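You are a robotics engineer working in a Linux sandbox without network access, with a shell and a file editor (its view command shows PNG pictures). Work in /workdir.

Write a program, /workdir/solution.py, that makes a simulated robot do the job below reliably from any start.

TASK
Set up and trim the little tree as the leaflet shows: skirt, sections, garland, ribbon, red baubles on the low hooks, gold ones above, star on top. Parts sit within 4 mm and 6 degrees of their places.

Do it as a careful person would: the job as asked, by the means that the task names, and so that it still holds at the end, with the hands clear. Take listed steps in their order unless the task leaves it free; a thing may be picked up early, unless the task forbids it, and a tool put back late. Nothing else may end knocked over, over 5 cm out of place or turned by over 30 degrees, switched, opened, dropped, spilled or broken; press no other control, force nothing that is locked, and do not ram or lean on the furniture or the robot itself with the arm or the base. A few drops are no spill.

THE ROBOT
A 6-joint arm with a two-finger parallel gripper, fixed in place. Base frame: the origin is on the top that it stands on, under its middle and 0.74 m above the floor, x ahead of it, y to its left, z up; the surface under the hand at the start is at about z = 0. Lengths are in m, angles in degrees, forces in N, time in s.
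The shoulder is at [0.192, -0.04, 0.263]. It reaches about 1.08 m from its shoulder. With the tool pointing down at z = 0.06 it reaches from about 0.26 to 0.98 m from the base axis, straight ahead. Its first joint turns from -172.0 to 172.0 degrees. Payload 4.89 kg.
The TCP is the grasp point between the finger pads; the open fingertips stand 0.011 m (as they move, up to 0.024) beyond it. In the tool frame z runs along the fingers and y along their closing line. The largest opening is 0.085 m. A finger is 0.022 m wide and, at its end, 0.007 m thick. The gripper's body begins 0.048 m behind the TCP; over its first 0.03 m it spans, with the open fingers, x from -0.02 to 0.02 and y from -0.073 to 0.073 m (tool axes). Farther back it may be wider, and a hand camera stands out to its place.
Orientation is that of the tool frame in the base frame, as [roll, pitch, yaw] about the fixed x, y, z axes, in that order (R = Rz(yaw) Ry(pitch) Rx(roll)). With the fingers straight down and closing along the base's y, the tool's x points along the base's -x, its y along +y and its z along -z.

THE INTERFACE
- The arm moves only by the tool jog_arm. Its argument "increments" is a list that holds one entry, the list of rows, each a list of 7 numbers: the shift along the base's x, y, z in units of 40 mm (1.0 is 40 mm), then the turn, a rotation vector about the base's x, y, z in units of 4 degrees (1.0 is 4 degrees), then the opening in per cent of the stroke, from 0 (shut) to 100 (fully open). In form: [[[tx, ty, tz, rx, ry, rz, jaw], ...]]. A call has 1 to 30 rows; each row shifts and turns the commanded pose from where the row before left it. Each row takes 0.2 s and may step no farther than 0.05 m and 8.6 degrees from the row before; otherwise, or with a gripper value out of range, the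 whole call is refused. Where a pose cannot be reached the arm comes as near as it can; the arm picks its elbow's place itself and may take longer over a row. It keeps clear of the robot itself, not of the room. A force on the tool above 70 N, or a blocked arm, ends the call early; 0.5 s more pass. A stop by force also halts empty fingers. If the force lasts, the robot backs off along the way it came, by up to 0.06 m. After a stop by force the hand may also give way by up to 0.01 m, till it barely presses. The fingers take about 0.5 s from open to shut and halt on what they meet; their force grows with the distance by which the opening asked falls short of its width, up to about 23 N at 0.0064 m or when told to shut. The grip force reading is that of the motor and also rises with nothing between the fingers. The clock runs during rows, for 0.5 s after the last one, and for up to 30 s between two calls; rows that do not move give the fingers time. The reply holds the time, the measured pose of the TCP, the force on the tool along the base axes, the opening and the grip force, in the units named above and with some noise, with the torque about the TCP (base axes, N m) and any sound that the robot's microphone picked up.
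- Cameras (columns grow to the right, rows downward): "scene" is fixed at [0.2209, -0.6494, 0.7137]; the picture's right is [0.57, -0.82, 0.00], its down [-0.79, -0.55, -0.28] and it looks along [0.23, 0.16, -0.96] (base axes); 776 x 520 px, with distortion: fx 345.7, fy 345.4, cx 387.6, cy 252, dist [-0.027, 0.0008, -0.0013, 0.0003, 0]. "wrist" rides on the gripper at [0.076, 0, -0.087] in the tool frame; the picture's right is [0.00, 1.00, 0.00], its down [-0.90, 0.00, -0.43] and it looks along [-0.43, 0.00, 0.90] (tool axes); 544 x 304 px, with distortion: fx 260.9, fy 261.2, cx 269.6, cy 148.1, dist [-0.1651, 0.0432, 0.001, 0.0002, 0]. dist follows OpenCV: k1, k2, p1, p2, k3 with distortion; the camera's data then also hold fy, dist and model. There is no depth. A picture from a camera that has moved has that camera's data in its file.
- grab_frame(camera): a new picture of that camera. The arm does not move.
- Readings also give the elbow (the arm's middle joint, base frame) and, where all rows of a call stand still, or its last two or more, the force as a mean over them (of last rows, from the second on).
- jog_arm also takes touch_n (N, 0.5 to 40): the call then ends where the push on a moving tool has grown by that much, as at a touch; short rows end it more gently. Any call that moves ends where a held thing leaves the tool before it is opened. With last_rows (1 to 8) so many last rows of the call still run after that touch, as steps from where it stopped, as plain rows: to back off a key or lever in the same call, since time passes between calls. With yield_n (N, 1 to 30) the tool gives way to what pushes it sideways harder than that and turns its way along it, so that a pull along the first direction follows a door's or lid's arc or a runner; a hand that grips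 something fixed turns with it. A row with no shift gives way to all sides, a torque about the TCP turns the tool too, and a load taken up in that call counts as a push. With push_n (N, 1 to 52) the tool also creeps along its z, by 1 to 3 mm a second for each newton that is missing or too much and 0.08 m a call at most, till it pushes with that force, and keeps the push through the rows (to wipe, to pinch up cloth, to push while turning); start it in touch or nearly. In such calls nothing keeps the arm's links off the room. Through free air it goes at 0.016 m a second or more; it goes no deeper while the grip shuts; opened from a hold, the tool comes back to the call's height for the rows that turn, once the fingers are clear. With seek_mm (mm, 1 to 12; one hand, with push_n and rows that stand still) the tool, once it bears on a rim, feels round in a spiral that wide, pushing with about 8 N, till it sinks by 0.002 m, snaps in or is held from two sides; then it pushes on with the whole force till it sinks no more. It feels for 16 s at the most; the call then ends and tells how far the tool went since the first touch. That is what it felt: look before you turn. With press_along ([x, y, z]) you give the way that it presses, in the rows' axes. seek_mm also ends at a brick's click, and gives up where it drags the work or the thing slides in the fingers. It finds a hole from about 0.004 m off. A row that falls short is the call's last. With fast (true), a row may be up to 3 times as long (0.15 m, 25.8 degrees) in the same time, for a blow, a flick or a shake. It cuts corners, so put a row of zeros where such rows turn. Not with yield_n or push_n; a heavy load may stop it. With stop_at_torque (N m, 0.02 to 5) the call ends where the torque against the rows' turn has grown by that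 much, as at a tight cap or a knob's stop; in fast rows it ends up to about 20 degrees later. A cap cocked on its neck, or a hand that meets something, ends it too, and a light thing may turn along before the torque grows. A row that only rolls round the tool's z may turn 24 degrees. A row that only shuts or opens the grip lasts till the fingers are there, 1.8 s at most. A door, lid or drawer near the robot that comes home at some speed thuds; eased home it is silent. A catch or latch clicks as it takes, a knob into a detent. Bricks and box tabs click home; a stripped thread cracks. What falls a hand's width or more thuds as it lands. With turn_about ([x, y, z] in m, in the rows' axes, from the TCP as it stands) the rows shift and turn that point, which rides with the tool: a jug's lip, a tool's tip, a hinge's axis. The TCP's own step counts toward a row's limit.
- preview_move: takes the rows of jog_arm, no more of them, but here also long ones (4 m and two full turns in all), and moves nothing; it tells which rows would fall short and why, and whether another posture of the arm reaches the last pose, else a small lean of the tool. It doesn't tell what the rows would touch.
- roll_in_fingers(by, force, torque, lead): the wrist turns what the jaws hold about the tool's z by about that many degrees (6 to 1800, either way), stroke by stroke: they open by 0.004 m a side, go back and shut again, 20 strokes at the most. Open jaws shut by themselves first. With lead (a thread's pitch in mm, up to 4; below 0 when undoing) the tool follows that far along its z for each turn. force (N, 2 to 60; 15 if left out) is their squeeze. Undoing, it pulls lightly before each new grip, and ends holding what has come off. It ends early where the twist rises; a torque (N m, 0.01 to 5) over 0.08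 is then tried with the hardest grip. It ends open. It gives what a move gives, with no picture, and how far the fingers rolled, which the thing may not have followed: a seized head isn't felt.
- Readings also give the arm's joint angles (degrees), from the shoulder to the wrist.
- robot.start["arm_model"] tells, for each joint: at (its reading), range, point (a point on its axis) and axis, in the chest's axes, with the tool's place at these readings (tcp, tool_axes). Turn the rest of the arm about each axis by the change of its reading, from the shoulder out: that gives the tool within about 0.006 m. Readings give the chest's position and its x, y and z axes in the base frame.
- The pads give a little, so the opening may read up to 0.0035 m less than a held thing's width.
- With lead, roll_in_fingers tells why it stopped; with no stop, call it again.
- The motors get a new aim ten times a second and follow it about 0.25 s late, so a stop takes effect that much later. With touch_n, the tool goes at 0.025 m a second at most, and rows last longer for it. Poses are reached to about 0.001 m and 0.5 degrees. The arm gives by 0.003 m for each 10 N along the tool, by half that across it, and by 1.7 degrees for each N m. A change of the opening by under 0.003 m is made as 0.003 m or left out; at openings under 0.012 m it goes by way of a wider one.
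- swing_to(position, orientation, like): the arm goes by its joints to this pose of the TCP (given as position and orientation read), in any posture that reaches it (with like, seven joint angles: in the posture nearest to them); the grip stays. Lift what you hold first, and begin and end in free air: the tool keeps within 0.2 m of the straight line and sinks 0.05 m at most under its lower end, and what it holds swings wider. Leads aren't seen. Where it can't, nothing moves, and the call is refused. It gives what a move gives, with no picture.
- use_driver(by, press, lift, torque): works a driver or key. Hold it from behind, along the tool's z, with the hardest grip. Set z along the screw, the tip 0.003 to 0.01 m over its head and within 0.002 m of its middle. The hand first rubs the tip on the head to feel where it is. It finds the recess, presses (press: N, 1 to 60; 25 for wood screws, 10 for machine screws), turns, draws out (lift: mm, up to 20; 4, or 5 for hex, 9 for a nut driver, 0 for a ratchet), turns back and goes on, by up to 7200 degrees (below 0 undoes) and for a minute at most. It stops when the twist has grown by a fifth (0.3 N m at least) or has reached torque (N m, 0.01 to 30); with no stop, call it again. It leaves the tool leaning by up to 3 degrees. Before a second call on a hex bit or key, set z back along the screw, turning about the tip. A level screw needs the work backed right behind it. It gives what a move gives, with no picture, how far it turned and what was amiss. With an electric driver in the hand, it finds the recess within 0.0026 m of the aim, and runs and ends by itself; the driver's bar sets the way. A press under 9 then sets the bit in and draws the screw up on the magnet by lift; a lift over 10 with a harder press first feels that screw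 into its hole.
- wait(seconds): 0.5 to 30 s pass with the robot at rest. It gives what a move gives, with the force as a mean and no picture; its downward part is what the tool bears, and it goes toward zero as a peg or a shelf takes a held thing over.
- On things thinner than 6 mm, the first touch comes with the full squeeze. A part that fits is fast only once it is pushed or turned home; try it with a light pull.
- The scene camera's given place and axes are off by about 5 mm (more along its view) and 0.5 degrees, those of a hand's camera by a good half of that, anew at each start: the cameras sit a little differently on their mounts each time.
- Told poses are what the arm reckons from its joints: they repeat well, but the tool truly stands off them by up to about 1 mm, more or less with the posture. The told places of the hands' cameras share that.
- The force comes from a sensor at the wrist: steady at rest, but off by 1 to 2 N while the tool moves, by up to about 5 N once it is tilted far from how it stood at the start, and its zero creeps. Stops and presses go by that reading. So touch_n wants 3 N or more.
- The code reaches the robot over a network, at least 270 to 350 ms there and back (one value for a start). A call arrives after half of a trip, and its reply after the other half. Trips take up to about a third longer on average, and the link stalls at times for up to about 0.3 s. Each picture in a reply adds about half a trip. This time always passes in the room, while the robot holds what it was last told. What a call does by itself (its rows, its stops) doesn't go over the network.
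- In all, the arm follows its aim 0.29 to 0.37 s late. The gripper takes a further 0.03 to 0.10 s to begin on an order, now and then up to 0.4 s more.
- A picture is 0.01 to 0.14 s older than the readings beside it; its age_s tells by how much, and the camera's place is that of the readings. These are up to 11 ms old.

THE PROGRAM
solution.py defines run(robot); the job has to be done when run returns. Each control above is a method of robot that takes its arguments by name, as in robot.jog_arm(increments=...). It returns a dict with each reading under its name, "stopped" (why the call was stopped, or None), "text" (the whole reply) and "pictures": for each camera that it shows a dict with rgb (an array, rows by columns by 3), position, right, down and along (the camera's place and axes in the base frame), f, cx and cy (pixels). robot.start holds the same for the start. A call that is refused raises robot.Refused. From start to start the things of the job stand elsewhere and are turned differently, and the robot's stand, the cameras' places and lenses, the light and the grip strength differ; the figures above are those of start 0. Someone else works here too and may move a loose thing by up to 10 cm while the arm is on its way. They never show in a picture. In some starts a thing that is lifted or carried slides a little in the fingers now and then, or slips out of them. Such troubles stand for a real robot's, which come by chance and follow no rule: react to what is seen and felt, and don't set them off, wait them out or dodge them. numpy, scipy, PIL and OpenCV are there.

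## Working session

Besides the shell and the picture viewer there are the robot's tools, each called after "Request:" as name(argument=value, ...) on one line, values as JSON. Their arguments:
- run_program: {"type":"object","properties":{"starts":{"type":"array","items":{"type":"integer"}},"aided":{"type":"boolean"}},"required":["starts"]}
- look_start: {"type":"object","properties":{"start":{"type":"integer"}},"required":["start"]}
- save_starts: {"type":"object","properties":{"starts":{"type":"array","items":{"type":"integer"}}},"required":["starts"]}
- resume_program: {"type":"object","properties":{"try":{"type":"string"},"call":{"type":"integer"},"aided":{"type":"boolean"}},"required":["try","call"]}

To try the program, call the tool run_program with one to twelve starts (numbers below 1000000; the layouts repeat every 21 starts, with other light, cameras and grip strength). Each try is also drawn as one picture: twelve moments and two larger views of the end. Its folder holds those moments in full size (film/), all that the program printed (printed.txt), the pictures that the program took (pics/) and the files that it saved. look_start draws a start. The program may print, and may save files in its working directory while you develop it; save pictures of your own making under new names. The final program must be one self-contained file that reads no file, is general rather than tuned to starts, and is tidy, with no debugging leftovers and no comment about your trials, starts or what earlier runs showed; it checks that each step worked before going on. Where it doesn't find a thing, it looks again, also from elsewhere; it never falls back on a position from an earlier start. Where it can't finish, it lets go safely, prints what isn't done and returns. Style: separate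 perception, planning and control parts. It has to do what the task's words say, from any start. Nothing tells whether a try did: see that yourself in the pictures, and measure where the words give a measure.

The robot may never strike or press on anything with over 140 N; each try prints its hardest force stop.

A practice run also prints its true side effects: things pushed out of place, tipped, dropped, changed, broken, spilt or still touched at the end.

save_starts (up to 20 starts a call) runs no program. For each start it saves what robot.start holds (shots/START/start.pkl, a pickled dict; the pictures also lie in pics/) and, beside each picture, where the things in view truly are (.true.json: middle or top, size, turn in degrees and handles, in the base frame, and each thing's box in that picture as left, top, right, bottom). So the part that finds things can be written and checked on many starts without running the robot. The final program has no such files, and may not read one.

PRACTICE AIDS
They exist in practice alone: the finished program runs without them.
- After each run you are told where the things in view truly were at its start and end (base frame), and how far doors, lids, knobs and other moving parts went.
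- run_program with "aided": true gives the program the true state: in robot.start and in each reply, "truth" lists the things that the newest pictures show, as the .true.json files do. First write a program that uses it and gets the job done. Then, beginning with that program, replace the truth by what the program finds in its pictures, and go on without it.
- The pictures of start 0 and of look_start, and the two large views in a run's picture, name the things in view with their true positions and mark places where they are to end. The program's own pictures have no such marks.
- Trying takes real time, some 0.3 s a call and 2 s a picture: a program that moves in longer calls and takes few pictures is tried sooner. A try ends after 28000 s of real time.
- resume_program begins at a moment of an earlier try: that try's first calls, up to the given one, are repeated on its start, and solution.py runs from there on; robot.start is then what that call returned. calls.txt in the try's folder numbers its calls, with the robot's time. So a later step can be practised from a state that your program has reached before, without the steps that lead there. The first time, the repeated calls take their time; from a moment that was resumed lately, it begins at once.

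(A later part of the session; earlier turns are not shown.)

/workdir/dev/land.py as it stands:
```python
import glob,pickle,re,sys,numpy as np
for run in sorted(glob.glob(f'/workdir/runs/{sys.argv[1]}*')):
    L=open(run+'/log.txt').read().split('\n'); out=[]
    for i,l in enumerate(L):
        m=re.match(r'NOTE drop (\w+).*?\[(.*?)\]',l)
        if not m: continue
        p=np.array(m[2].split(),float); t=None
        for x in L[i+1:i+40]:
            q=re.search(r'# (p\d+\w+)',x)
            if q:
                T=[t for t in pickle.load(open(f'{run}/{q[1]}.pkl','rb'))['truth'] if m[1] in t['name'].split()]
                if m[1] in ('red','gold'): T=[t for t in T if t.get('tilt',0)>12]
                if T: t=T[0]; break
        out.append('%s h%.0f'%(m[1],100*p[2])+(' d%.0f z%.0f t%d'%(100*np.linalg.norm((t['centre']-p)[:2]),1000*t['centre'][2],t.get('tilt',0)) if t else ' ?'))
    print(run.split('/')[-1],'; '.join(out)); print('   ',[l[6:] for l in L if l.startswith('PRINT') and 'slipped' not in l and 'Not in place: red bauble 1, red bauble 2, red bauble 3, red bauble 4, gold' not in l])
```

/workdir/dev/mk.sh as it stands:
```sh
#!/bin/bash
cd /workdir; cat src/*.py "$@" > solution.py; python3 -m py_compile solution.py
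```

Request:
run_program(starts=[114,115,116])

```text
start 114: the program ran to its end; ended at 1116 s after 509 calls; force stops 0; side effects: none; picture: runs/049_start114/film.png
truly, at the start (base frame, m): little tree stand middle [0.292, -0.491, 0.047], turned 113.0 degrees; mini red bauble middle [0.21, -0.36, 0.034], turned 96.0 degrees; mini red bauble middle [0.206, -0.314, 0.034], turned 96.0 degrees; large tree section middle [0.297, -0.923, 0.047], turned 109.0 degrees; mini red bauble middle [0.201, -0.268, 0.034], turned 96.0 degrees; mini red bauble middle [0.196, -0.223, 0.034], turned 96.0 degrees; small tree section middle [0.449, -0.056, 0.05], turned 96.0 degrees; mini gold bauble middle [0.165, -0.365, 0.034], turned 96.0 degrees; mini gold bauble middle [0.16, -0.319, 0.034], turned 96.0 degrees; wired bead garland middle [0.222, -0.662, 0.005], turned 91.0 degrees; mini gold bauble middle [0.15, -0.228, 0.034], turned 96.0 degrees; middle tree section middle [0.405, -0.272, 0.044], turned 86.0 degrees; wired ribbon hoop middle [0.187, -0.064, 0.009], turned 93.0 degrees; star topper middle [0.167, -0.175, 0.049], turned 96.0 degrees; little tree skirt middle [0.431, -0.671, 0.022], turned 89.0 degrees; bauble holder middle [0.178, -0.271, 0.014], turned 96.0 degrees
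truly, at the end (base frame, m): mini red bauble middle [0.406, -0.449, 0.051], turned 110.0 degrees; mini red bauble middle [0.334, -0.604, 0.051], turned 20.0 degrees; large tree section middle [0.292, -0.491, 0.117], turned 110.0 degrees; mini red bauble middle [0.179, -0.532, 0.051], turned -70.0 degrees; mini red bauble middle [0.251, -0.378, 0.051], turned -160.0 degrees; small tree section middle [0.293, -0.491, 0.262], turned 103.0 degrees; mini gold bauble middle [0.382, -0.458, 0.125], turned -70.0 degrees; mini gold bauble middle [0.203, -0.523, 0.125], turned -70.0 degrees; wired bead garland middle [0.292, -0.491, 0.109], turned 66.0 degrees; mini gold bauble middle [0.325, -0.581, 0.125], turned 20.0 degrees; mini gold bauble middle [0.26, -0.401, 0.125], turned -160.0 degrees; middle tree section middle [0.292, -0.491, 0.188], turned 110.0 degrees; wired ribbon hoop middle [0.292, -0.492, 0.184], turned 55.0 degrees; star topper middle [0.292, -0.491, 0.333], turned -70.0 degrees; little tree skirt middle [0.293, -0.492, 0.023], turned 93.0 degrees; bauble holder middle [0.177, -0.271, 0.014], turned 96.0 degrees
Trouble: the middle section has shifted in the fingers.
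The tree is set up and trimmed.

start 115: the program ran to its end; ended at 1009 s after 460 calls; force stops 0; side effects: none; picture: runs/049_start115/film.png
truly, at the start (base frame, m): little tree stand middle [0.292, -0.516, 0.047], turned 94.0 degrees; mini red bauble middle [0.248, -0.354, 0.034], turned 92.0 degrees; mini red bauble middle [0.247, -0.308, 0.034], turned 92.0 degrees; large tree section middle [0.309, -0.918, 0.047], turned 88.0 degrees; mini red bauble middle [0.245, -0.262, 0.034], turned 92.0 degrees; mini red bauble middle [0.244, -0.216, 0.034], turned 92.0 degrees; small tree section middle [0.451, -0.084, 0.05], turned 97.0 degrees; mini gold bauble middle [0.202, -0.355, 0.034], turned 92.0 degrees; mini gold bauble middle [0.201, -0.309, 0.034], turned 92.0 degrees; wired bead garland middle [0.25, -0.672, 0.005], turned 99.0 degrees; mini gold bauble middle [0.199, -0.263, 0.034], turned 92.0 degrees; mini gold bauble middle [0.198, -0.217, 0.034], turned 92.0 degrees; middle tree section middle [0.416, -0.302, 0.044], turned 84.0 degrees; wired ribbon hoop middle [0.296, -0.003, 0.009], turned 98.0 degrees; star topper middle [0.219, -0.166, 0.049], turned 92.0 degrees; little tree skirt middle [0.454, -0.669, 0.022], turned 96.0 degrees
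truly, at the end (base frame, m): mini red bauble middle [0.412, -0.515, 0.051], turned 91.0 degrees; mini red bauble middle [0.171, -0.518, 0.051], turned -89.0 degrees; large tree section middle [0.292, -0.516, 0.117], turned 91.0 degrees; mini red bauble middle [0.293, -0.637, 0.051], turned 1.0 degrees; mini red bauble middle [0.29, -0.396, 0.051], turned -179.0 degrees; small tree section middle [0.291, -0.516, 0.262], turned 99.0 degrees; mini gold bauble middle [0.196, -0.518, 0.125], turned -89.0 degrees; mini gold bauble middle [0.387, -0.514, 0.125], turned 91.0 degrees; wired bead garland middle [0.291, -0.516, 0.11], turned 54.0 degrees; mini gold bauble middle [0.29, -0.421, 0.125], turned -179.0 degrees; mini gold bauble middle [0.293, -0.611, 0.125], turned 1.0 degrees; middle tree section middle [0.292, -0.516, 0.188], turned 91.0 degrees; wired ribbon hoop middle [0.292, -0.514, 0.184], turned 161.0 degrees; star topper middle [0.291, -0.516, 0.333], turned 0.0 degrees; little tree skirt middle [0.292, -0.517, 0.023], turned 91.0 degrees
The tree is set up and trimmed.

start 116: the program ran to its end; ended at 1200 s after 551 calls; force stops 0; side effects: none; picture: runs/049_start116/film.png
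truly, at the start (base frame, m): little tree stand middle [0.367, -0.515, 0.047], turned 88.0 degrees; mini red bauble middle [0.245, -0.447, 0.034], turned 94.0 degrees; mini red bauble middle [0.242, -0.401, 0.034], turned 94.0 degrees; large tree section middle [0.306, -0.919, 0.047], turned 74.0 degrees; mini red bauble middle [0.239, -0.355, 0.034], turned 94.0 degrees; mini red bauble middle [0.236, -0.309, 0.034], turned 94.0 degrees; small tree section middle [0.467, -0.044, 0.05], turned 85.0 degrees; mini gold bauble middle [0.199, -0.45, 0.034], turned 94.0 degrees; mini gold bauble middle [0.196, -0.404, 0.034], turned 94.0 degrees; wired bead garland middle [0.197, -0.648, 0.005], turned 93.0 degrees; mini gold bauble middle [0.193, -0.358, 0.034], turned 94.0 degrees; mini gold bauble middle [0.19, -0.313, 0.034], turned 94.0 degrees; middle tree section middle [0.426, -0.292, 0.044], turned 85.0 degrees; wired ribbon hoop middle [0.252, -0.005, 0.009], turned 74.0 degrees; star topper middle [0.209, -0.261, 0.049], turned 94.0 degrees; little tree skirt middle [0.435, -0.675, 0.022], turned 90.0 degrees
truly, at the end (base frame, m): little tree stand middle [0.367, -0.515, 0.047], turned 88.0 degrees; mini red bauble middle [0.253, -0.555, 0.051], turned 109.0 degrees; mini red bauble middle [0.327, -0.401, 0.051], turned 19.0 degrees; large tree section middle [0.367, -0.515, 0.117], turned 109.0 degrees; mini red bauble middle [0.481, -0.475, 0.051], turned 109.0 degrees; mini red bauble middle [0.406, -0.628, 0.051], turned 20.0 degrees; small tree section middle [0.367, -0.515, 0.262], turned 88.0 degrees; mini gold bauble middle [0.397, -0.605, 0.125], turned -161.0 degrees; mini gold bauble middle [0.276, -0.546, 0.125], turned 108.0 degrees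; wired bead garland middle [0.368, -0.514, 0.11], turned -129.0 degrees; mini gold bauble middle [0.336, -0.425, 0.125], turned -161.0 degrees; mini gold bauble middle [0.457, -0.485, 0.125], turned 109.0 degrees; middle tree section middle [0.367, -0.515, 0.188], turned 109.0 degrees; wired ribbon hoop middle [0.367, -0.512, 0.184], turned 70.0 degrees; star topper middle [0.367, -0.514, 0.333], turned 19.0 degrees; little tree skirt middle [0.367, -0.516, 0.023], turned 90.0 degrees
The tree is set up and trimmed.
```

View /workdir/runs/049_start116/film.png

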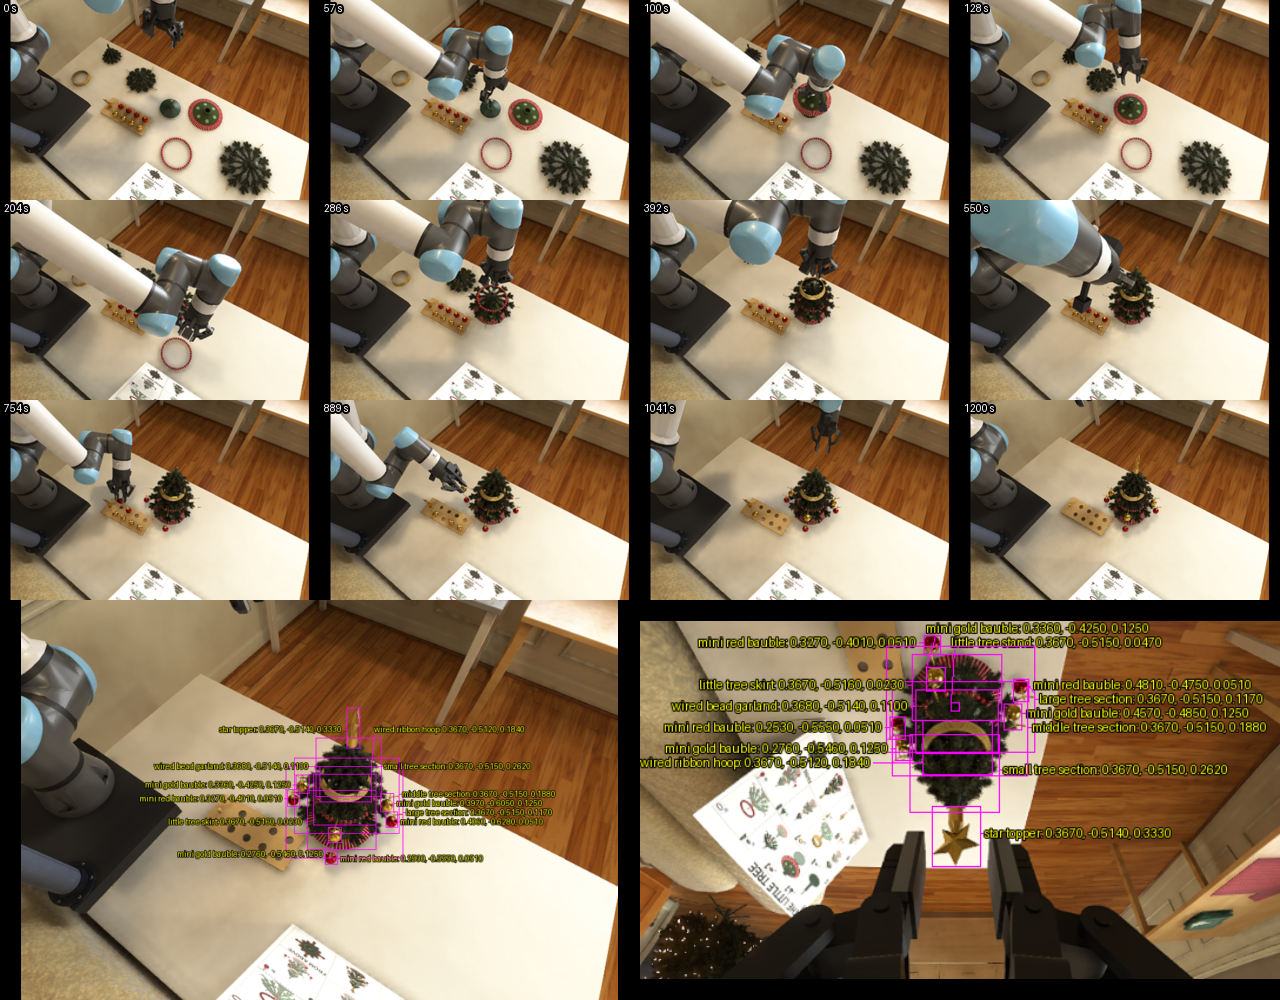

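```bash
cd /workdir && cat > /tmp/d.py <<'EOF'
BAD=5; EARLY=0.7; LATE=False
def DROPS(rng): return ['red','gold','star']
EOF
dev/mk.sh dev/x.py /tmp/d.py dev/drop.py
```

```text
(no output)
```

Request:
run_program(starts=[117,118,119,120,121], aided=true)

```text
start 117: the program ran to its end; ended at 813 s after 398 calls; force stops 0; side effects: none; picture: runs/050_start117/film.png
truly, at the start (base frame, m): little tree stand middle [0.313, -0.509, 0.047], turned 87.0 degrees; mini red bauble middle [0.115, -0.379, 0.034], turned 62.0 degrees; mini red bauble middle [0.136, -0.338, 0.034], turned 62.0 degrees; large tree section middle [0.317, -0.91, 0.047], turned 84.0 degrees; mini red bauble middle [0.157, -0.297, 0.034], turned 62.0 degrees; mini red bauble middle [0.179, -0.257, 0.034], turned 62.0 degrees; small tree section middle [0.458, -0.046, 0.05], turned 72.0 degrees; mini gold bauble middle [0.074, -0.358, 0.034], turned 62.0 degrees; mini gold bauble middle [0.095, -0.317, 0.034], turned 62.0 degrees; wired bead garland middle [0.214, -0.654, 0.005], turned 93.0 degrees; mini gold bauble middle [0.117, -0.276, 0.034], turned 62.0 degrees; mini gold bauble middle [0.138, -0.235, 0.034], turned 62.0 degrees; middle tree section middle [0.381, -0.318, 0.044], turned 89.0 degrees; wired ribbon hoop middle [0.27, -0.029, 0.009], turned 69.0 degrees; star topper middle [0.182, -0.202, 0.049], turned 62.0 degrees; little tree skirt middle [0.437, -0.667, 0.022], turned 89.0 degrees
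truly, at the end (base frame, m): mini red bauble middle [0.115, -0.379, 0.034], turned 62.0 degrees; mini red bauble middle [0.136, -0.338, 0.034], turned 62.0 degrees; large tree section middle [0.313, -0.509, 0.117], turned 121.0 degrees; mini red bauble middle [0.157, -0.297, 0.034], turned 62.0 degrees; mini red bauble middle [0.179, -0.257, 0.034], turned 62.0 degrees; small tree section middle [0.458, -0.046, 0.05], turned 72.0 degrees; mini gold bauble middle [0.074, -0.358, 0.034], turned 62.0 degrees; mini gold bauble middle [0.095, -0.317, 0.034], turned 62.0 degrees; wired bead garland middle [0.312, -0.51, 0.11], turned -87.0 degrees; mini gold bauble middle [0.117, -0.276, 0.034], turned 62.0 degrees; mini gold bauble middle [0.138, -0.235, 0.034], turned 62.0 degrees; middle tree section middle [0.313, -0.509, 0.188], turned 121.0 degrees; wired ribbon hoop middle [0.254, -0.095, 0.053], turned 105.0 degrees; star topper middle [0.182, -0.202, 0.049], turned 62.0 degrees; little tree skirt middle [0.314, -0.509, 0.023], turned 83.0 degrees
Trouble: the ribbon slipped out of the fingers.
Trouble: the ribbon is not to be found.
Trouble: the ribbon is not to be found.
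Trouble: the ribbon is not to be found.
Trouble: the ribbon is not to be found.
Giving up: the same step keeps failing.
Not in place: small section, ribbon, red bauble 1, red bauble 2, red bauble 3, red bauble 4, gold bauble 1, gold bauble 2, gold bauble 3, gold bauble 4, star.

start 118: the program ran to its end; ended at 1681 s after 732 calls; force stops 0; side effects: none; picture: runs/050_start118/film.png
truly, at the start (base frame, m): little tree stand middle [0.281, -0.496, 0.047], turned 66.0 degrees; mini red bauble middle [0.196, -0.348, 0.034], turned 72.0 degrees; mini red bauble middle [0.21, -0.304, 0.034], turned 72.0 degrees; large tree section middle [0.37, -0.919, 0.047], turned 87.0 degrees; mini red bauble middle [0.224, -0.26, 0.034], turned 72.0 degrees; mini red bauble middle [0.238, -0.216, 0.034], turned 72.0 degrees; small tree section middle [0.459, -0.058, 0.05], turned 104.0 degrees; mini gold bauble middle [0.152, -0.334, 0.034], turned 72.0 degrees; mini gold bauble middle [0.166, -0.29, 0.034], turned 72.0 degrees; wired bead garland middle [0.23, -0.681, 0.005], turned 81.0 degrees; mini gold bauble middle [0.18, -0.246, 0.034], turned 72.0 degrees; mini gold bauble middle [0.194, -0.202, 0.034], turned 72.0 degrees; middle tree section middle [0.431, -0.29, 0.044], turned 90.0 degrees; wired ribbon hoop middle [0.202, -0.036, 0.009], turned 65.0 degrees; star topper middle [0.231, -0.161, 0.049], turned 72.0 degrees; little tree skirt middle [0.435, -0.675, 0.022], turned 90.0 degrees
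truly, at the end (base frame, m): mini red bauble middle [0.395, -0.455, 0.051], turned 110.0 degrees; mini red bauble middle [0.323, -0.61, 0.051], turned 20.0 degrees; large tree section middle [0.281, -0.497, 0.117], turned 110.0 degrees; mini red bauble middle [0.24, -0.383, 0.051], turned -162.0 degrees; mini red bauble middle [0.168, -0.538, 0.051], turned -70.0 degrees; small tree section middle [0.281, -0.497, 0.262], turned 104.0 degrees; mini gold bauble middle [0.315, -0.586, 0.125], turned 21.0 degrees; mini gold bauble middle [0.248, -0.407, 0.125], turned -160.0 degrees; wired bead garland middle [0.281, -0.496, 0.11], turned 162.0 degrees; mini gold bauble middle [0.192, -0.529, 0.125], turned -70.0 degrees; mini gold bauble middle [0.371, -0.463, 0.125], turned -67.0 degrees; middle tree section middle [0.281, -0.496, 0.188], turned 110.0 degrees; wired ribbon hoop middle [0.282, -0.496, 0.184], turned 70.0 degrees; star topper middle [0.281, -0.497, 0.333], turned 20.0 degrees; little tree skirt middle [0.281, -0.498, 0.023], turned 87.0 degrees
Trouble: the red bauble 3 slipped out of the fingers.
Trouble: the gold bauble 4 slipped out of the fingers.
Trouble: the star slipped out of the fingers.
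The tree is set up and trimmed.

start 119: the program ran to its end; ended at 2394 s after 1037 calls; force stops 0; side effects: mini red on the floor; picture: runs/050_start119/film.png
truly, at the start (base frame, m): little tree stand middle [0.287, -0.516, 0.047], turned 98.0 degrees; mini red bauble middle [0.261, -0.399, 0.034], turned 88.0 degrees; mini red bauble middle [0.262, -0.353, 0.034], turned 88.0 degrees; large tree section middle [0.341, -0.907, 0.047], turned 96.0 degrees; mini red bauble middle [0.264, -0.307, 0.034], turned 88.0 degrees; mini red bauble middle [0.265, -0.261, 0.034], turned 88.0 degrees; small tree section middle [0.46, -0.06, 0.05], turned 82.0 degrees; mini gold bauble middle [0.215, -0.398, 0.034], turned 88.0 degrees; mini gold bauble middle [0.216, -0.352, 0.034], turned 88.0 degrees; wired bead garland middle [0.223, -0.665, 0.005], turned 86.0 degrees; mini gold bauble middle [0.218, -0.306, 0.034], turned 88.0 degrees; mini gold bauble middle [0.219, -0.26, 0.034], turned 88.0 degrees; middle tree section middle [0.425, -0.285, 0.044], turned 90.0 degrees; wired ribbon hoop middle [0.253, -0.069, 0.009], turned 72.0 degrees; star topper middle [0.244, -0.211, 0.049], turned 88.0 degrees; little tree skirt middle [0.453, -0.66, 0.022], turned 91.0 degrees
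truly, at the end (base frame, m): mini red bauble middle [0.261, -0.399, 0.034], turned 88.0 degrees; mini red bauble middle [0.262, -0.353, 0.034], turned 88.0 degrees; large tree section middle [0.287, -0.516, 0.117], turned 99.0 degrees; mini red bauble middle [0.265, -0.261, 0.034], turned 88.0 degrees; small tree section middle [0.286, -0.516, 0.262], turned 77.0 degrees; mini gold bauble middle [0.215, -0.398, 0.034], turned 88.0 degrees; mini gold bauble middle [0.216, -0.352, 0.034], turned 88.0 degrees; wired bead garland middle [0.288, -0.516, 0.11], turned -146.0 degrees; mini gold bauble middle [0.218, -0.306, 0.034], turned 88.0 degrees; mini gold bauble middle [0.219, -0.26, 0.034], turned 88.0 degrees; middle tree section middle [0.287, -0.516, 0.188], turned 100.0 degrees; wired ribbon hoop middle [0.288, -0.516, 0.184], turned 70.0 degrees; star topper middle [0.244, -0.211, 0.049], turned 88.0 degrees; little tree skirt middle [0.286, -0.515, 0.023], turned 98.0 degrees; bauble holder middle [0.241, -0.307, 0.014], turned 88.0 degrees
Trouble: the ribbon slipped out of the fingers.
Trouble: the red bauble 3 slipped out of the fingers.
Trouble: the red bauble 3 is not to be found.
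Trouble: the red bauble 3 is not to be found.
Trouble: the red bauble 3 is not to be found.
Trouble: the red bauble 3 is not to be found.
Giving up: the same step keeps failing.
Not in place: red bauble 1, red bauble 2, red bauble 3, red bauble 4, gold bauble 1, gold bauble 2, gold bauble 3, gold bauble 4, star.

start 120: the program ran to its end; ended at 2862 s after 979 calls; force stops 0; side effects: none; picture: runs/050_start120/film.png
truly, at the start (base frame, m): little tree stand middle [0.375, -0.48, 0.047], turned 76.0 degrees; mini red bauble middle [0.197, -0.37, 0.034], turned 80.0 degrees; mini red bauble middle [0.204, -0.325, 0.034], turned 80.0 degrees; large tree section middle [0.301, -0.915, 0.047], turned 104.0 degrees; mini red bauble middle [0.212, -0.28, 0.034], turned 80.0 degrees; mini red bauble middle [0.22, -0.234, 0.034], turned 80.0 degrees; small tree section middle [0.471, -0.056, 0.05], turned 84.0 degrees; mini gold bauble middle [0.151, -0.363, 0.034], turned 80.0 degrees; mini gold bauble middle [0.159, -0.317, 0.034], turned 80.0 degrees; wired bead garland middle [0.204, -0.639, 0.005], turned 74.0 degrees; mini gold bauble middle [0.167, -0.272, 0.034], turned 80.0 degrees; mini gold bauble middle [0.174, -0.227, 0.034], turned 80.0 degrees; middle tree section middle [0.414, -0.275, 0.044], turned 94.0 degrees; wired ribbon hoop middle [0.26, -0.06, 0.009], turned 125.0 degrees; star topper middle [0.205, -0.181, 0.049], turned 80.0 degrees; little tree skirt middle [0.402, -0.654, 0.022], turned 88.0 degrees
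truly, at the end (base frame, m): mini red bauble middle [0.489, -0.44, 0.051], turned 109.0 degrees; mini red bauble middle [0.416, -0.594, 0.051], turned 20.0 degrees; large tree section middle [0.375, -0.48, 0.117], turned 110.0 degrees; mini red bauble middle [0.261, -0.521, 0.051], turned 108.0 degrees; mini red bauble middle [0.335, -0.367, 0.051], turned -161.0 degrees; small tree section middle [0.376, -0.48, 0.262], turned 66.0 degrees; mini gold bauble middle [0.343, -0.391, 0.125], turned -160.0 degrees; mini gold bauble middle [0.286, -0.513, 0.125], turned -70.0 degrees; wired bead garland middle [0.375, -0.481, 0.109], turned 109.0 degrees; mini gold bauble middle [0.408, -0.57, 0.125], turned -161.0 degrees; mini gold bauble middle [0.465, -0.448, 0.125], turned 110.0 degrees; middle tree section middle [0.375, -0.48, 0.188], turned 110.0 degrees; wired ribbon hoop middle [0.374, -0.48, 0.184], turned 51.0 degrees; star topper middle [0.375, -0.481, 0.333], turned -71.0 degrees; little tree skirt middle [0.375, -0.48, 0.023], turned 88.0 degrees
Trouble: the red bauble 3 slipped out of the fingers.
Trouble: the gold bauble 3 slipped out of the fingers.
Trouble: the star slipped out of the fingers.
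The tree is set up and trimmed.

start 121: the program ran to its end; ended at 1736 s after 814 calls; force stops 0; side effects: none; picture: runs/050_start121/film.png
truly, at the start (base frame, m): little tree stand middle [0.352, -0.475, 0.047], turned 102.0 degrees; mini red bauble middle [0.265, -0.349, 0.034], turned 107.0 degrees; mini red bauble middle [0.252, -0.305, 0.034], turned 107.0 degrees; large tree section middle [0.392, -0.902, 0.047], turned 95.0 degrees; mini red bauble middle [0.238, -0.261, 0.034], turned 107.0 degrees; mini red bauble middle [0.225, -0.217, 0.034], turned 107.0 degrees; small tree section middle [0.466, -0.041, 0.05], turned 90.0 degrees; mini gold bauble middle [0.221, -0.363, 0.034], turned 107.0 degrees; mini gold bauble middle [0.208, -0.319, 0.034], turned 107.0 degrees; wired bead garland middle [0.219, -0.65, 0.005], turned 87.0 degrees; mini gold bauble middle [0.194, -0.274, 0.034], turned 107.0 degrees; mini gold bauble middle [0.181, -0.23, 0.034], turned 107.0 degrees; middle tree section middle [0.425, -0.285, 0.044], turned 90.0 degrees; wired ribbon hoop middle [0.301, -0.043, 0.009], turned 75.0 degrees; star topper middle [0.189, -0.176, 0.049], turned 107.0 degrees; little tree skirt middle [0.416, -0.661, 0.022], turned 79.0 degrees
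truly, at the end (base frame, m): mini red bauble middle [0.351, -0.354, 0.051], turned -1.0 degrees; mini red bauble middle [0.23, -0.474, 0.051], turned -89.0 degrees; large tree section middle [0.351, -0.475, 0.117], turned 90.0 degrees; mini red bauble middle [0.472, -0.474, 0.051], turned -89.0 degrees; mini red bauble middle [0.352, -0.595, 0.051], turned 0.0 degrees; small tree section middle [0.351, -0.474, 0.262], turned 86.0 degrees; mini gold bauble middle [0.257, -0.476, 0.125], turned 91.0 degrees; mini gold bauble middle [0.447, -0.473, 0.125], turned -87.0 degrees; wired bead garland middle [0.351, -0.475, 0.11], turned 87.0 degrees; mini gold bauble middle [0.35, -0.379, 0.125], turned -179.0 degrees; mini gold bauble middle [0.353, -0.571, 0.125], turned 3.0 degrees; middle tree section middle [0.352, -0.475, 0.188], turned 91.0 degrees; wired ribbon hoop middle [0.351, -0.476, 0.184], turned 64.0 degrees; star topper middle [0.386, -0.287, 0.008], turned 89.0 degrees; little tree skirt middle [0.351, -0.473, 0.023], turned 84.0 degrees; bauble holder middle [0.215, -0.263, 0.014], turned 107.0 degrees
Trouble: the red bauble 3 slipped out of the fingers.
Trouble: the gold bauble 2 has shifted in the fingers.
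Trouble: there is no way to grip the star.
Trouble: there is no way to grip the star.
Trouble: there is no way to grip the star.
Trouble: there is no way to grip the star.
```

```bash
cd /workdir; python3 dev/land.py 050; grep -h -E "FINAL|END" runs/050*/log.txt | cut -c1-150
```

```text
050_start117 
    ['Trouble: the ribbon is not to be found.', 'Trouble: the ribbon is not to be found.', 'Trouble: the ribbon is not to be found.', 'Trouble: the ribbon is not to be found.', 'Giving up: the same step keeps failing.', 'Not in place: small section, ribbon, red bauble 1, red bauble 2, red bauble 3, red bauble 4, gold bauble 1, gold bauble 2, gold bauble 3, gold bauble 4, star.']
050_start118 red h12 d4 z10 t108; gold h11 d2 z10 t105; star h14 d4 z8 t94
    ['The tree is set up and trimmed.']
050_start119 red h25 d73 z-722 t96
    ['Trouble: the red bauble 3 is not to be found.', 'Trouble: the red bauble 3 is not to be found.', 'Trouble: the red bauble 3 is not to be found.', 'Trouble: the red bauble 3 is not to be found.', 'Giving up: the same step keeps failing.']
050_start120 red h6 d4 z10 t108; gold h4 d4 z19 t113; star h35 d33 z8 t94
    ['The tree is set up and trimmed.']
050_start121 red h4 d3 z10 t109; gold h3 d3 z37 t18
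    ['Trouble: the gold bauble 2 has shifted in the fingers.', 'Trouble: there is no way to grip the star.', 'Trouble: there is no way to grip the star.', 'Trouble: there is no way to grip the star.', 'Trouble: there is no way to grip the star.']
FINAL bauble tilts []
END t 812.2 cpu 106
FINAL bauble tilts [1, 1, 1, 1, 0, 0, 1, 0, 1, 0]
END t 1680.5 cpu 311
FINAL bauble tilts []
END t 2393.1 cpu 220
FINAL bauble tilts [1, 0, 1, 0, 0, 1, 0, 0, 0]
END t 2861.4 cpu 1244
FINAL bauble tilts [0, 2, 1, 0, 1, 0, 1, 2]
END t 1734.9 cpu 232
```

```bash
cd /workdir && awk '/== star/{f=1} f' runs/050_start121/log.txt | grep -v -E "# p|preview|hung|lean|fix (large|middle|red|gold)" | cut -c1-190 | head -50; echo; grep -B14 -A22 "NOTE slip" runs/050_start117/log.txt | cut -c1-190
```

```text
== star t 1167.9 cpu 150
     fix tray OK 0.61/147 [ 0.2147 -0.2629 -0.    ] yaw 107.2 tilt 0.0  
   grip star None
NOTE shift star
   grip star [ 78. -68.  -0.] world [-175.  -68.    0.]
     fix star OK 0.53/58 [ 0.1873 -0.1713  0.01  ] yaw 107.6 tilt 0.0 err 0 2 -0 y1 tilt 0/0 
     jog {'touch_n': 5} t 1247.0 [0.2252, -0.1681, 0.0371] left [0.1 0.5 0.1] F [1.6, -2.2, 5.1] gap 0.0259 None
     jog {'touch_n': 5} t 1250.8 [0.2066, -0.1686, 0.0299] left [ 0.2 -0.8 -0.2] F [1.2, -2.5, 4.7] gap 0.0259 None
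     shut to 0.0181
     fix star OK 0.30/190 [ 0.1862 -0.1702  0.0396] yaw 96.8 tilt 0.8 err 1 1 -0 y1 tilt 1/0 change [ 0.9  0.9 -1. ] [  0.3   0.5 -10.9]
     fix star OK 0.31/197 [ 0.4253 -0.2834  0.0375] yaw 90.5 tilt 95.5 err 2 1 -1 y-0 tilt 95/95 change [ 0.5  1.  -1. ] [-1.4 -0.3 -0.7]
     jog {'touch_n': 4} t 1270.1 [0.4013, -0.2852, 0.0299] left [ 0.4  0.2 -6.2] F [0.5, 0.1, 0.4] gap 0.0181 stopped in row 22: the force on the tool changed by as much as was ask
     fix fallen star OK 0.55/182 [ 0.4212 -0.2845  0.0109] yaw -87.7 tilt 95.3 err -1 2 -1 y-1 tilt 95/95 
   grip star None
PRINT Trouble: there is no way to grip the star.
     jog {'touch_n': 10} t 1297.1 [0.395, -0.2785, 0.1372] left [ 0.1 -0.6 -0.5] F [0.5, -0.2, 1.3] gap 0.0281 None
     fix tree OK 0.33/240 [ 0.3503 -0.4719  0.    ] yaw 4.7 tilt 0.0  
== star t 1310.8 cpu 167
     fix fallen star OK 0.60/169 [ 0.4213 -0.2846  0.0106] yaw -87.7 tilt 94.9 err -1 2 -1 y-1 tilt 95/95 
   grip star None
NOTE shift star
   grip star [-78.  86. 180.] world [ 1. -1.  0.]
     fix star OK 0.65/40 [ 0.4211 -0.2845  0.0104] yaw -87.3 tilt 94.8 err -1 1 -1 y-0 tilt 95/95 
     jog {'touch_n': 5} t 1398.4 [0.409, -0.2846, 0.0507] left [-0.3 -0.2 -0.1] F [1.2, 0.4, 0.3] gap 0.0248 None
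     jog {'touch_n': 5} t 1402.2 [0.4092, -0.2845, 0.0312] left [-0.2 -0.3 -0.6] F [0.7, 0.4, 1.0] gap 0.0248 None
     shut to 0.0178
     fix star OK 0.28/127 [ 0.4211 -0.2831  0.0409] yaw -86.8 tilt 95.6 err -1 2 0 y0 tilt 96/95 change [-0.9  0.2  0.3] [ 0.7  0.4 -1.1]
     fix star OK 0.33/127 [ 0.4245 -0.2839  0.0408] yaw -89.9 tilt 94.6 err -0 1 1 y0 tilt 95/93 change [-0.2  0.9 -0.1] [ 0.4  0.1 -0.5]
     jog {'touch_n': 4} t 1418.7 [0.4138, -0.2799, 0.0302] left [-0.5  0.2 -8.3] F [0.2, 0.1, 1.3] gap 0.0178 stopped in row 21: the force on the tool changed by as much as was ask
     fix fallen star OK 0.53/173 [ 0.4237 -0.2871  0.0104] yaw -90.8 tilt 95.1 err -1 1 -1 y0 tilt 95/95 
   grip star None
PRINT Trouble: there is no way to grip the star.
     jog {'touch_n': 10} t 1443.0 [0.3679, -0.266, 0.1382] left [ 0.1 -0.1  0.8] F [-0.9, -0.5, -0.2] gap 0.0278 None
     fix tree OK 0.32/240 [ 0.3503 -0.4718  0.    ] yaw 4.7 tilt 0.0  
== star t 1458.7 cpu 188
     fix fallen star OK 0.60/170 [ 0.424  -0.2873  0.0106] yaw -90.9 tilt 95.3 err -1 1 -1 y0 tilt 95/95 
   grip star None
NOTE shift star
   grip star [-78.  86. 180.] world [-2. -1.  0.]
     fix star OK 0.67/46 [ 0.4238 -0.2874  0.0102] yaw -90.9 tilt 95.1 err -1 1 -1 y0 tilt 95/95 
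     jog {'touch_n': 5} t 1549.7 [0.4116, -0.287, 0.0506] left [-0.3  0.1 -0.2] F [0.4, 0.5, 0.2] gap 0.0278 None
     jog {'touch_n': 5} t 1553.5 [0.4119, -0.287, 0.0307] left [-0.3  0.1 -0.3] F [0.4, 0.5, 0.7] gap 0.0278 None
     shut to 0.0178
     fix star OK 0.29/127 [ 0.4237 -0.2866  0.0413] yaw -90.5 tilt 95.7 err -0 2 -1 y1 tilt 96/95 change [-0.8  0.3 -0. ] [ 0.3  0.2 -1.1]
     fix star OK 0.32/127 [ 0.4246 -0.2833  0.04  ] yaw -90.2 tilt 94.3 err -0 1 0 y1 tilt 94/93 change [-0.2  0.6 -0.6] [ 0.5  0.1 -0.7]
     jog {'touch_n': 4} t 1570.0 [0.4128, -0.2803, 0.0299] left [-0.4  0.6 -7.9] F [-0.1, -0.5, 0.7] gap 0.0178 stopped in row 21: the force on the tool changed by as much as was ask
     fix fallen star OK 0.54/173 [ 0.4239 -0.2869  0.0104] yaw -90.2 tilt 94.9 err -1 2 -1 y-0 tilt 95/95 
   grip star None
PRINT Trouble: there is no way to grip the star.
     jog {'touch_n': 10} t 1594.7 [0.3672, -0.2676, 0.1384] left [-0.2  0.   0. ] F [-0.2, 0.0, -0.7] gap 0.0278 None

  # p030_middle_stack_check_place t 316.9 hand [ 0.334 -0.548  0.332] [120. -20.  -0.]
     fix middle OK 0.71/48 [ 0.3125 -0.5112  0.1447] yaw 120.6 tilt 0.0 err -1 -2 0 y-0 tilt 0/0 
== ribbon t 316.9 cpu 68
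  # p031_ribbon_locate_sight t 322.4 hand [ 0.293 -0.071  0.149] [120. -20.  -0.]
     fix ribbon OK 0.39/100 [ 0.2691 -0.0306 -0.    ] yaw -0.0 tilt 0.0 err -1 -2 -0 y-0 tilt 0/0 
   grip ribbon [ 84. -41.  30.] world [ 84. -41.  30.]
  # p032_ribbon_take_close_on t 329.0 hand [ 0.255 -0.078  0.062] [ 84. -41.  30.]
     fix ribbon OK 0.46/74 [ 0.2703 -0.0305 -0.    ] yaw -0.0 tilt 0.0 err 0 -2 -0 y-0 tilt 0/0 
     jog {'touch_n': 5} t 331.8 [0.2447, -0.0626, 0.0445] left [ 0.4 -0.   0.5] F [2.0, 0.1, 2.5] gap 0.0148 None
     jog {'touch_n': 5} t 335.5 [0.2363, -0.0506, 0.0317] left [0.  0.2 0.2] F [2.3, 0.3, 2.3] gap 0.0148 None
     shut to 0.0029
  # p033_ribbon_take_gauge t 339.2 hand [ 0.236 -0.051  0.052] [ 84. -41.  30.]
     fix ribbon OK 0.53/54 [ 0.272  -0.0333  0.0217] yaw -3.5 tilt 4.4 err 0 -2 1 y0 tilt 4/1 change [ 2.  -2.7  1.9] [ 4.1  0.4 -3.6]
     jog {} t 342.9 [0.3009, -0.1476, 0.2162] left [  40.5 -336.8   63.8] F [2.3, 0.2, 2.0] gap 0.0 stopped in row 9: the held thing left the tool; the commanded pose is 
NOTE slip at [ 0.301  -0.1476  0.2162] from [ 0.2703 -0.0305 -0.    ]
PRINT Trouble: the ribbon slipped out of the fingers.
     jog {'touch_n': 10} t 347.1 [0.3013, -0.1477, 0.2569] left [-0.3  0.1 -0.7] F [2.9, 0.3, 2.1] gap 0.0 None
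  # p034_ribbon_build_check_tree t 351.9 hand [ 0.458 -0.511  0.21 ] [ 0. 25.  0.]
  # p035_ribbon_build_check_tree t 360.9 hand [ 0.166 -0.51   0.211] [180.  25.  -0.]
     fix tree OK 0.31/240 [ 0.3126 -0.5106 -0.0002] yaw -6.2 tilt 0.0  
== ribbon t 360.9 cpu 73
  # p036_ribbon_locate_sight t 366.4 hand [ 0.287 -0.176  0.152] [-150.   20.    0.]
  # p037_ribbon_locate_sight t 373.1 hand [ 0.341 -0.082  0.152] [90. 20. -0.]
  # p038_ribbon_locate_sight t 382.5 hand [ 0.34  -0.207  0.152] [-90.  20.   0.]
     fix ribbon None
  # p039_ribbon_locate_sight t 396.6 hand [ 0.393 -0.176  0.152] [-30.  20.  -0.]
  # p040_ribbon_locate_sight t 400.8 hand [ 0.395 -0.113  0.152] [30. 20.  0.]
     fix ribbon None
  # p041_ribbon_locate_searches t 404.5 hand [ 0.462 -0.075  0.247] [30. 20.  0.]
  # p042_ribbon_locate_searches t 408.7 hand [ 0.462 -0.216  0.247] [-30.  20.   0.]
     fix ribbon !!NO 0.16/140 [ 0.1608 -0.1146  0.018 ] yaw -0.0 tilt 180.0 err -93 -20 -44 y0 tilt 180/82 
  # p043_ribbon_searches_overview t 419.5 hand [ 0.246 -0.799  0.366] [180.  -0.  -0.]
  # p044_ribbon_searches_overview t 423.7 hand [ 0.311 -0.451  0.375] [180. -10.   0.]
  # p045_ribbon_searches_overview t 428.1 hand [ 0.311 -0.1    0.375] [-180.  -10.   -0.]
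     fix ribbon None
  # p046_ribbon_searches_overview t 435.0 hand [ 0.2   -0.716  0.365] [90. -0. -0.]
  # p047_ribbon_searches_overview t 439.0 hand [ 0.201 -0.43   0.375] [ 90. -10.   0.]
```

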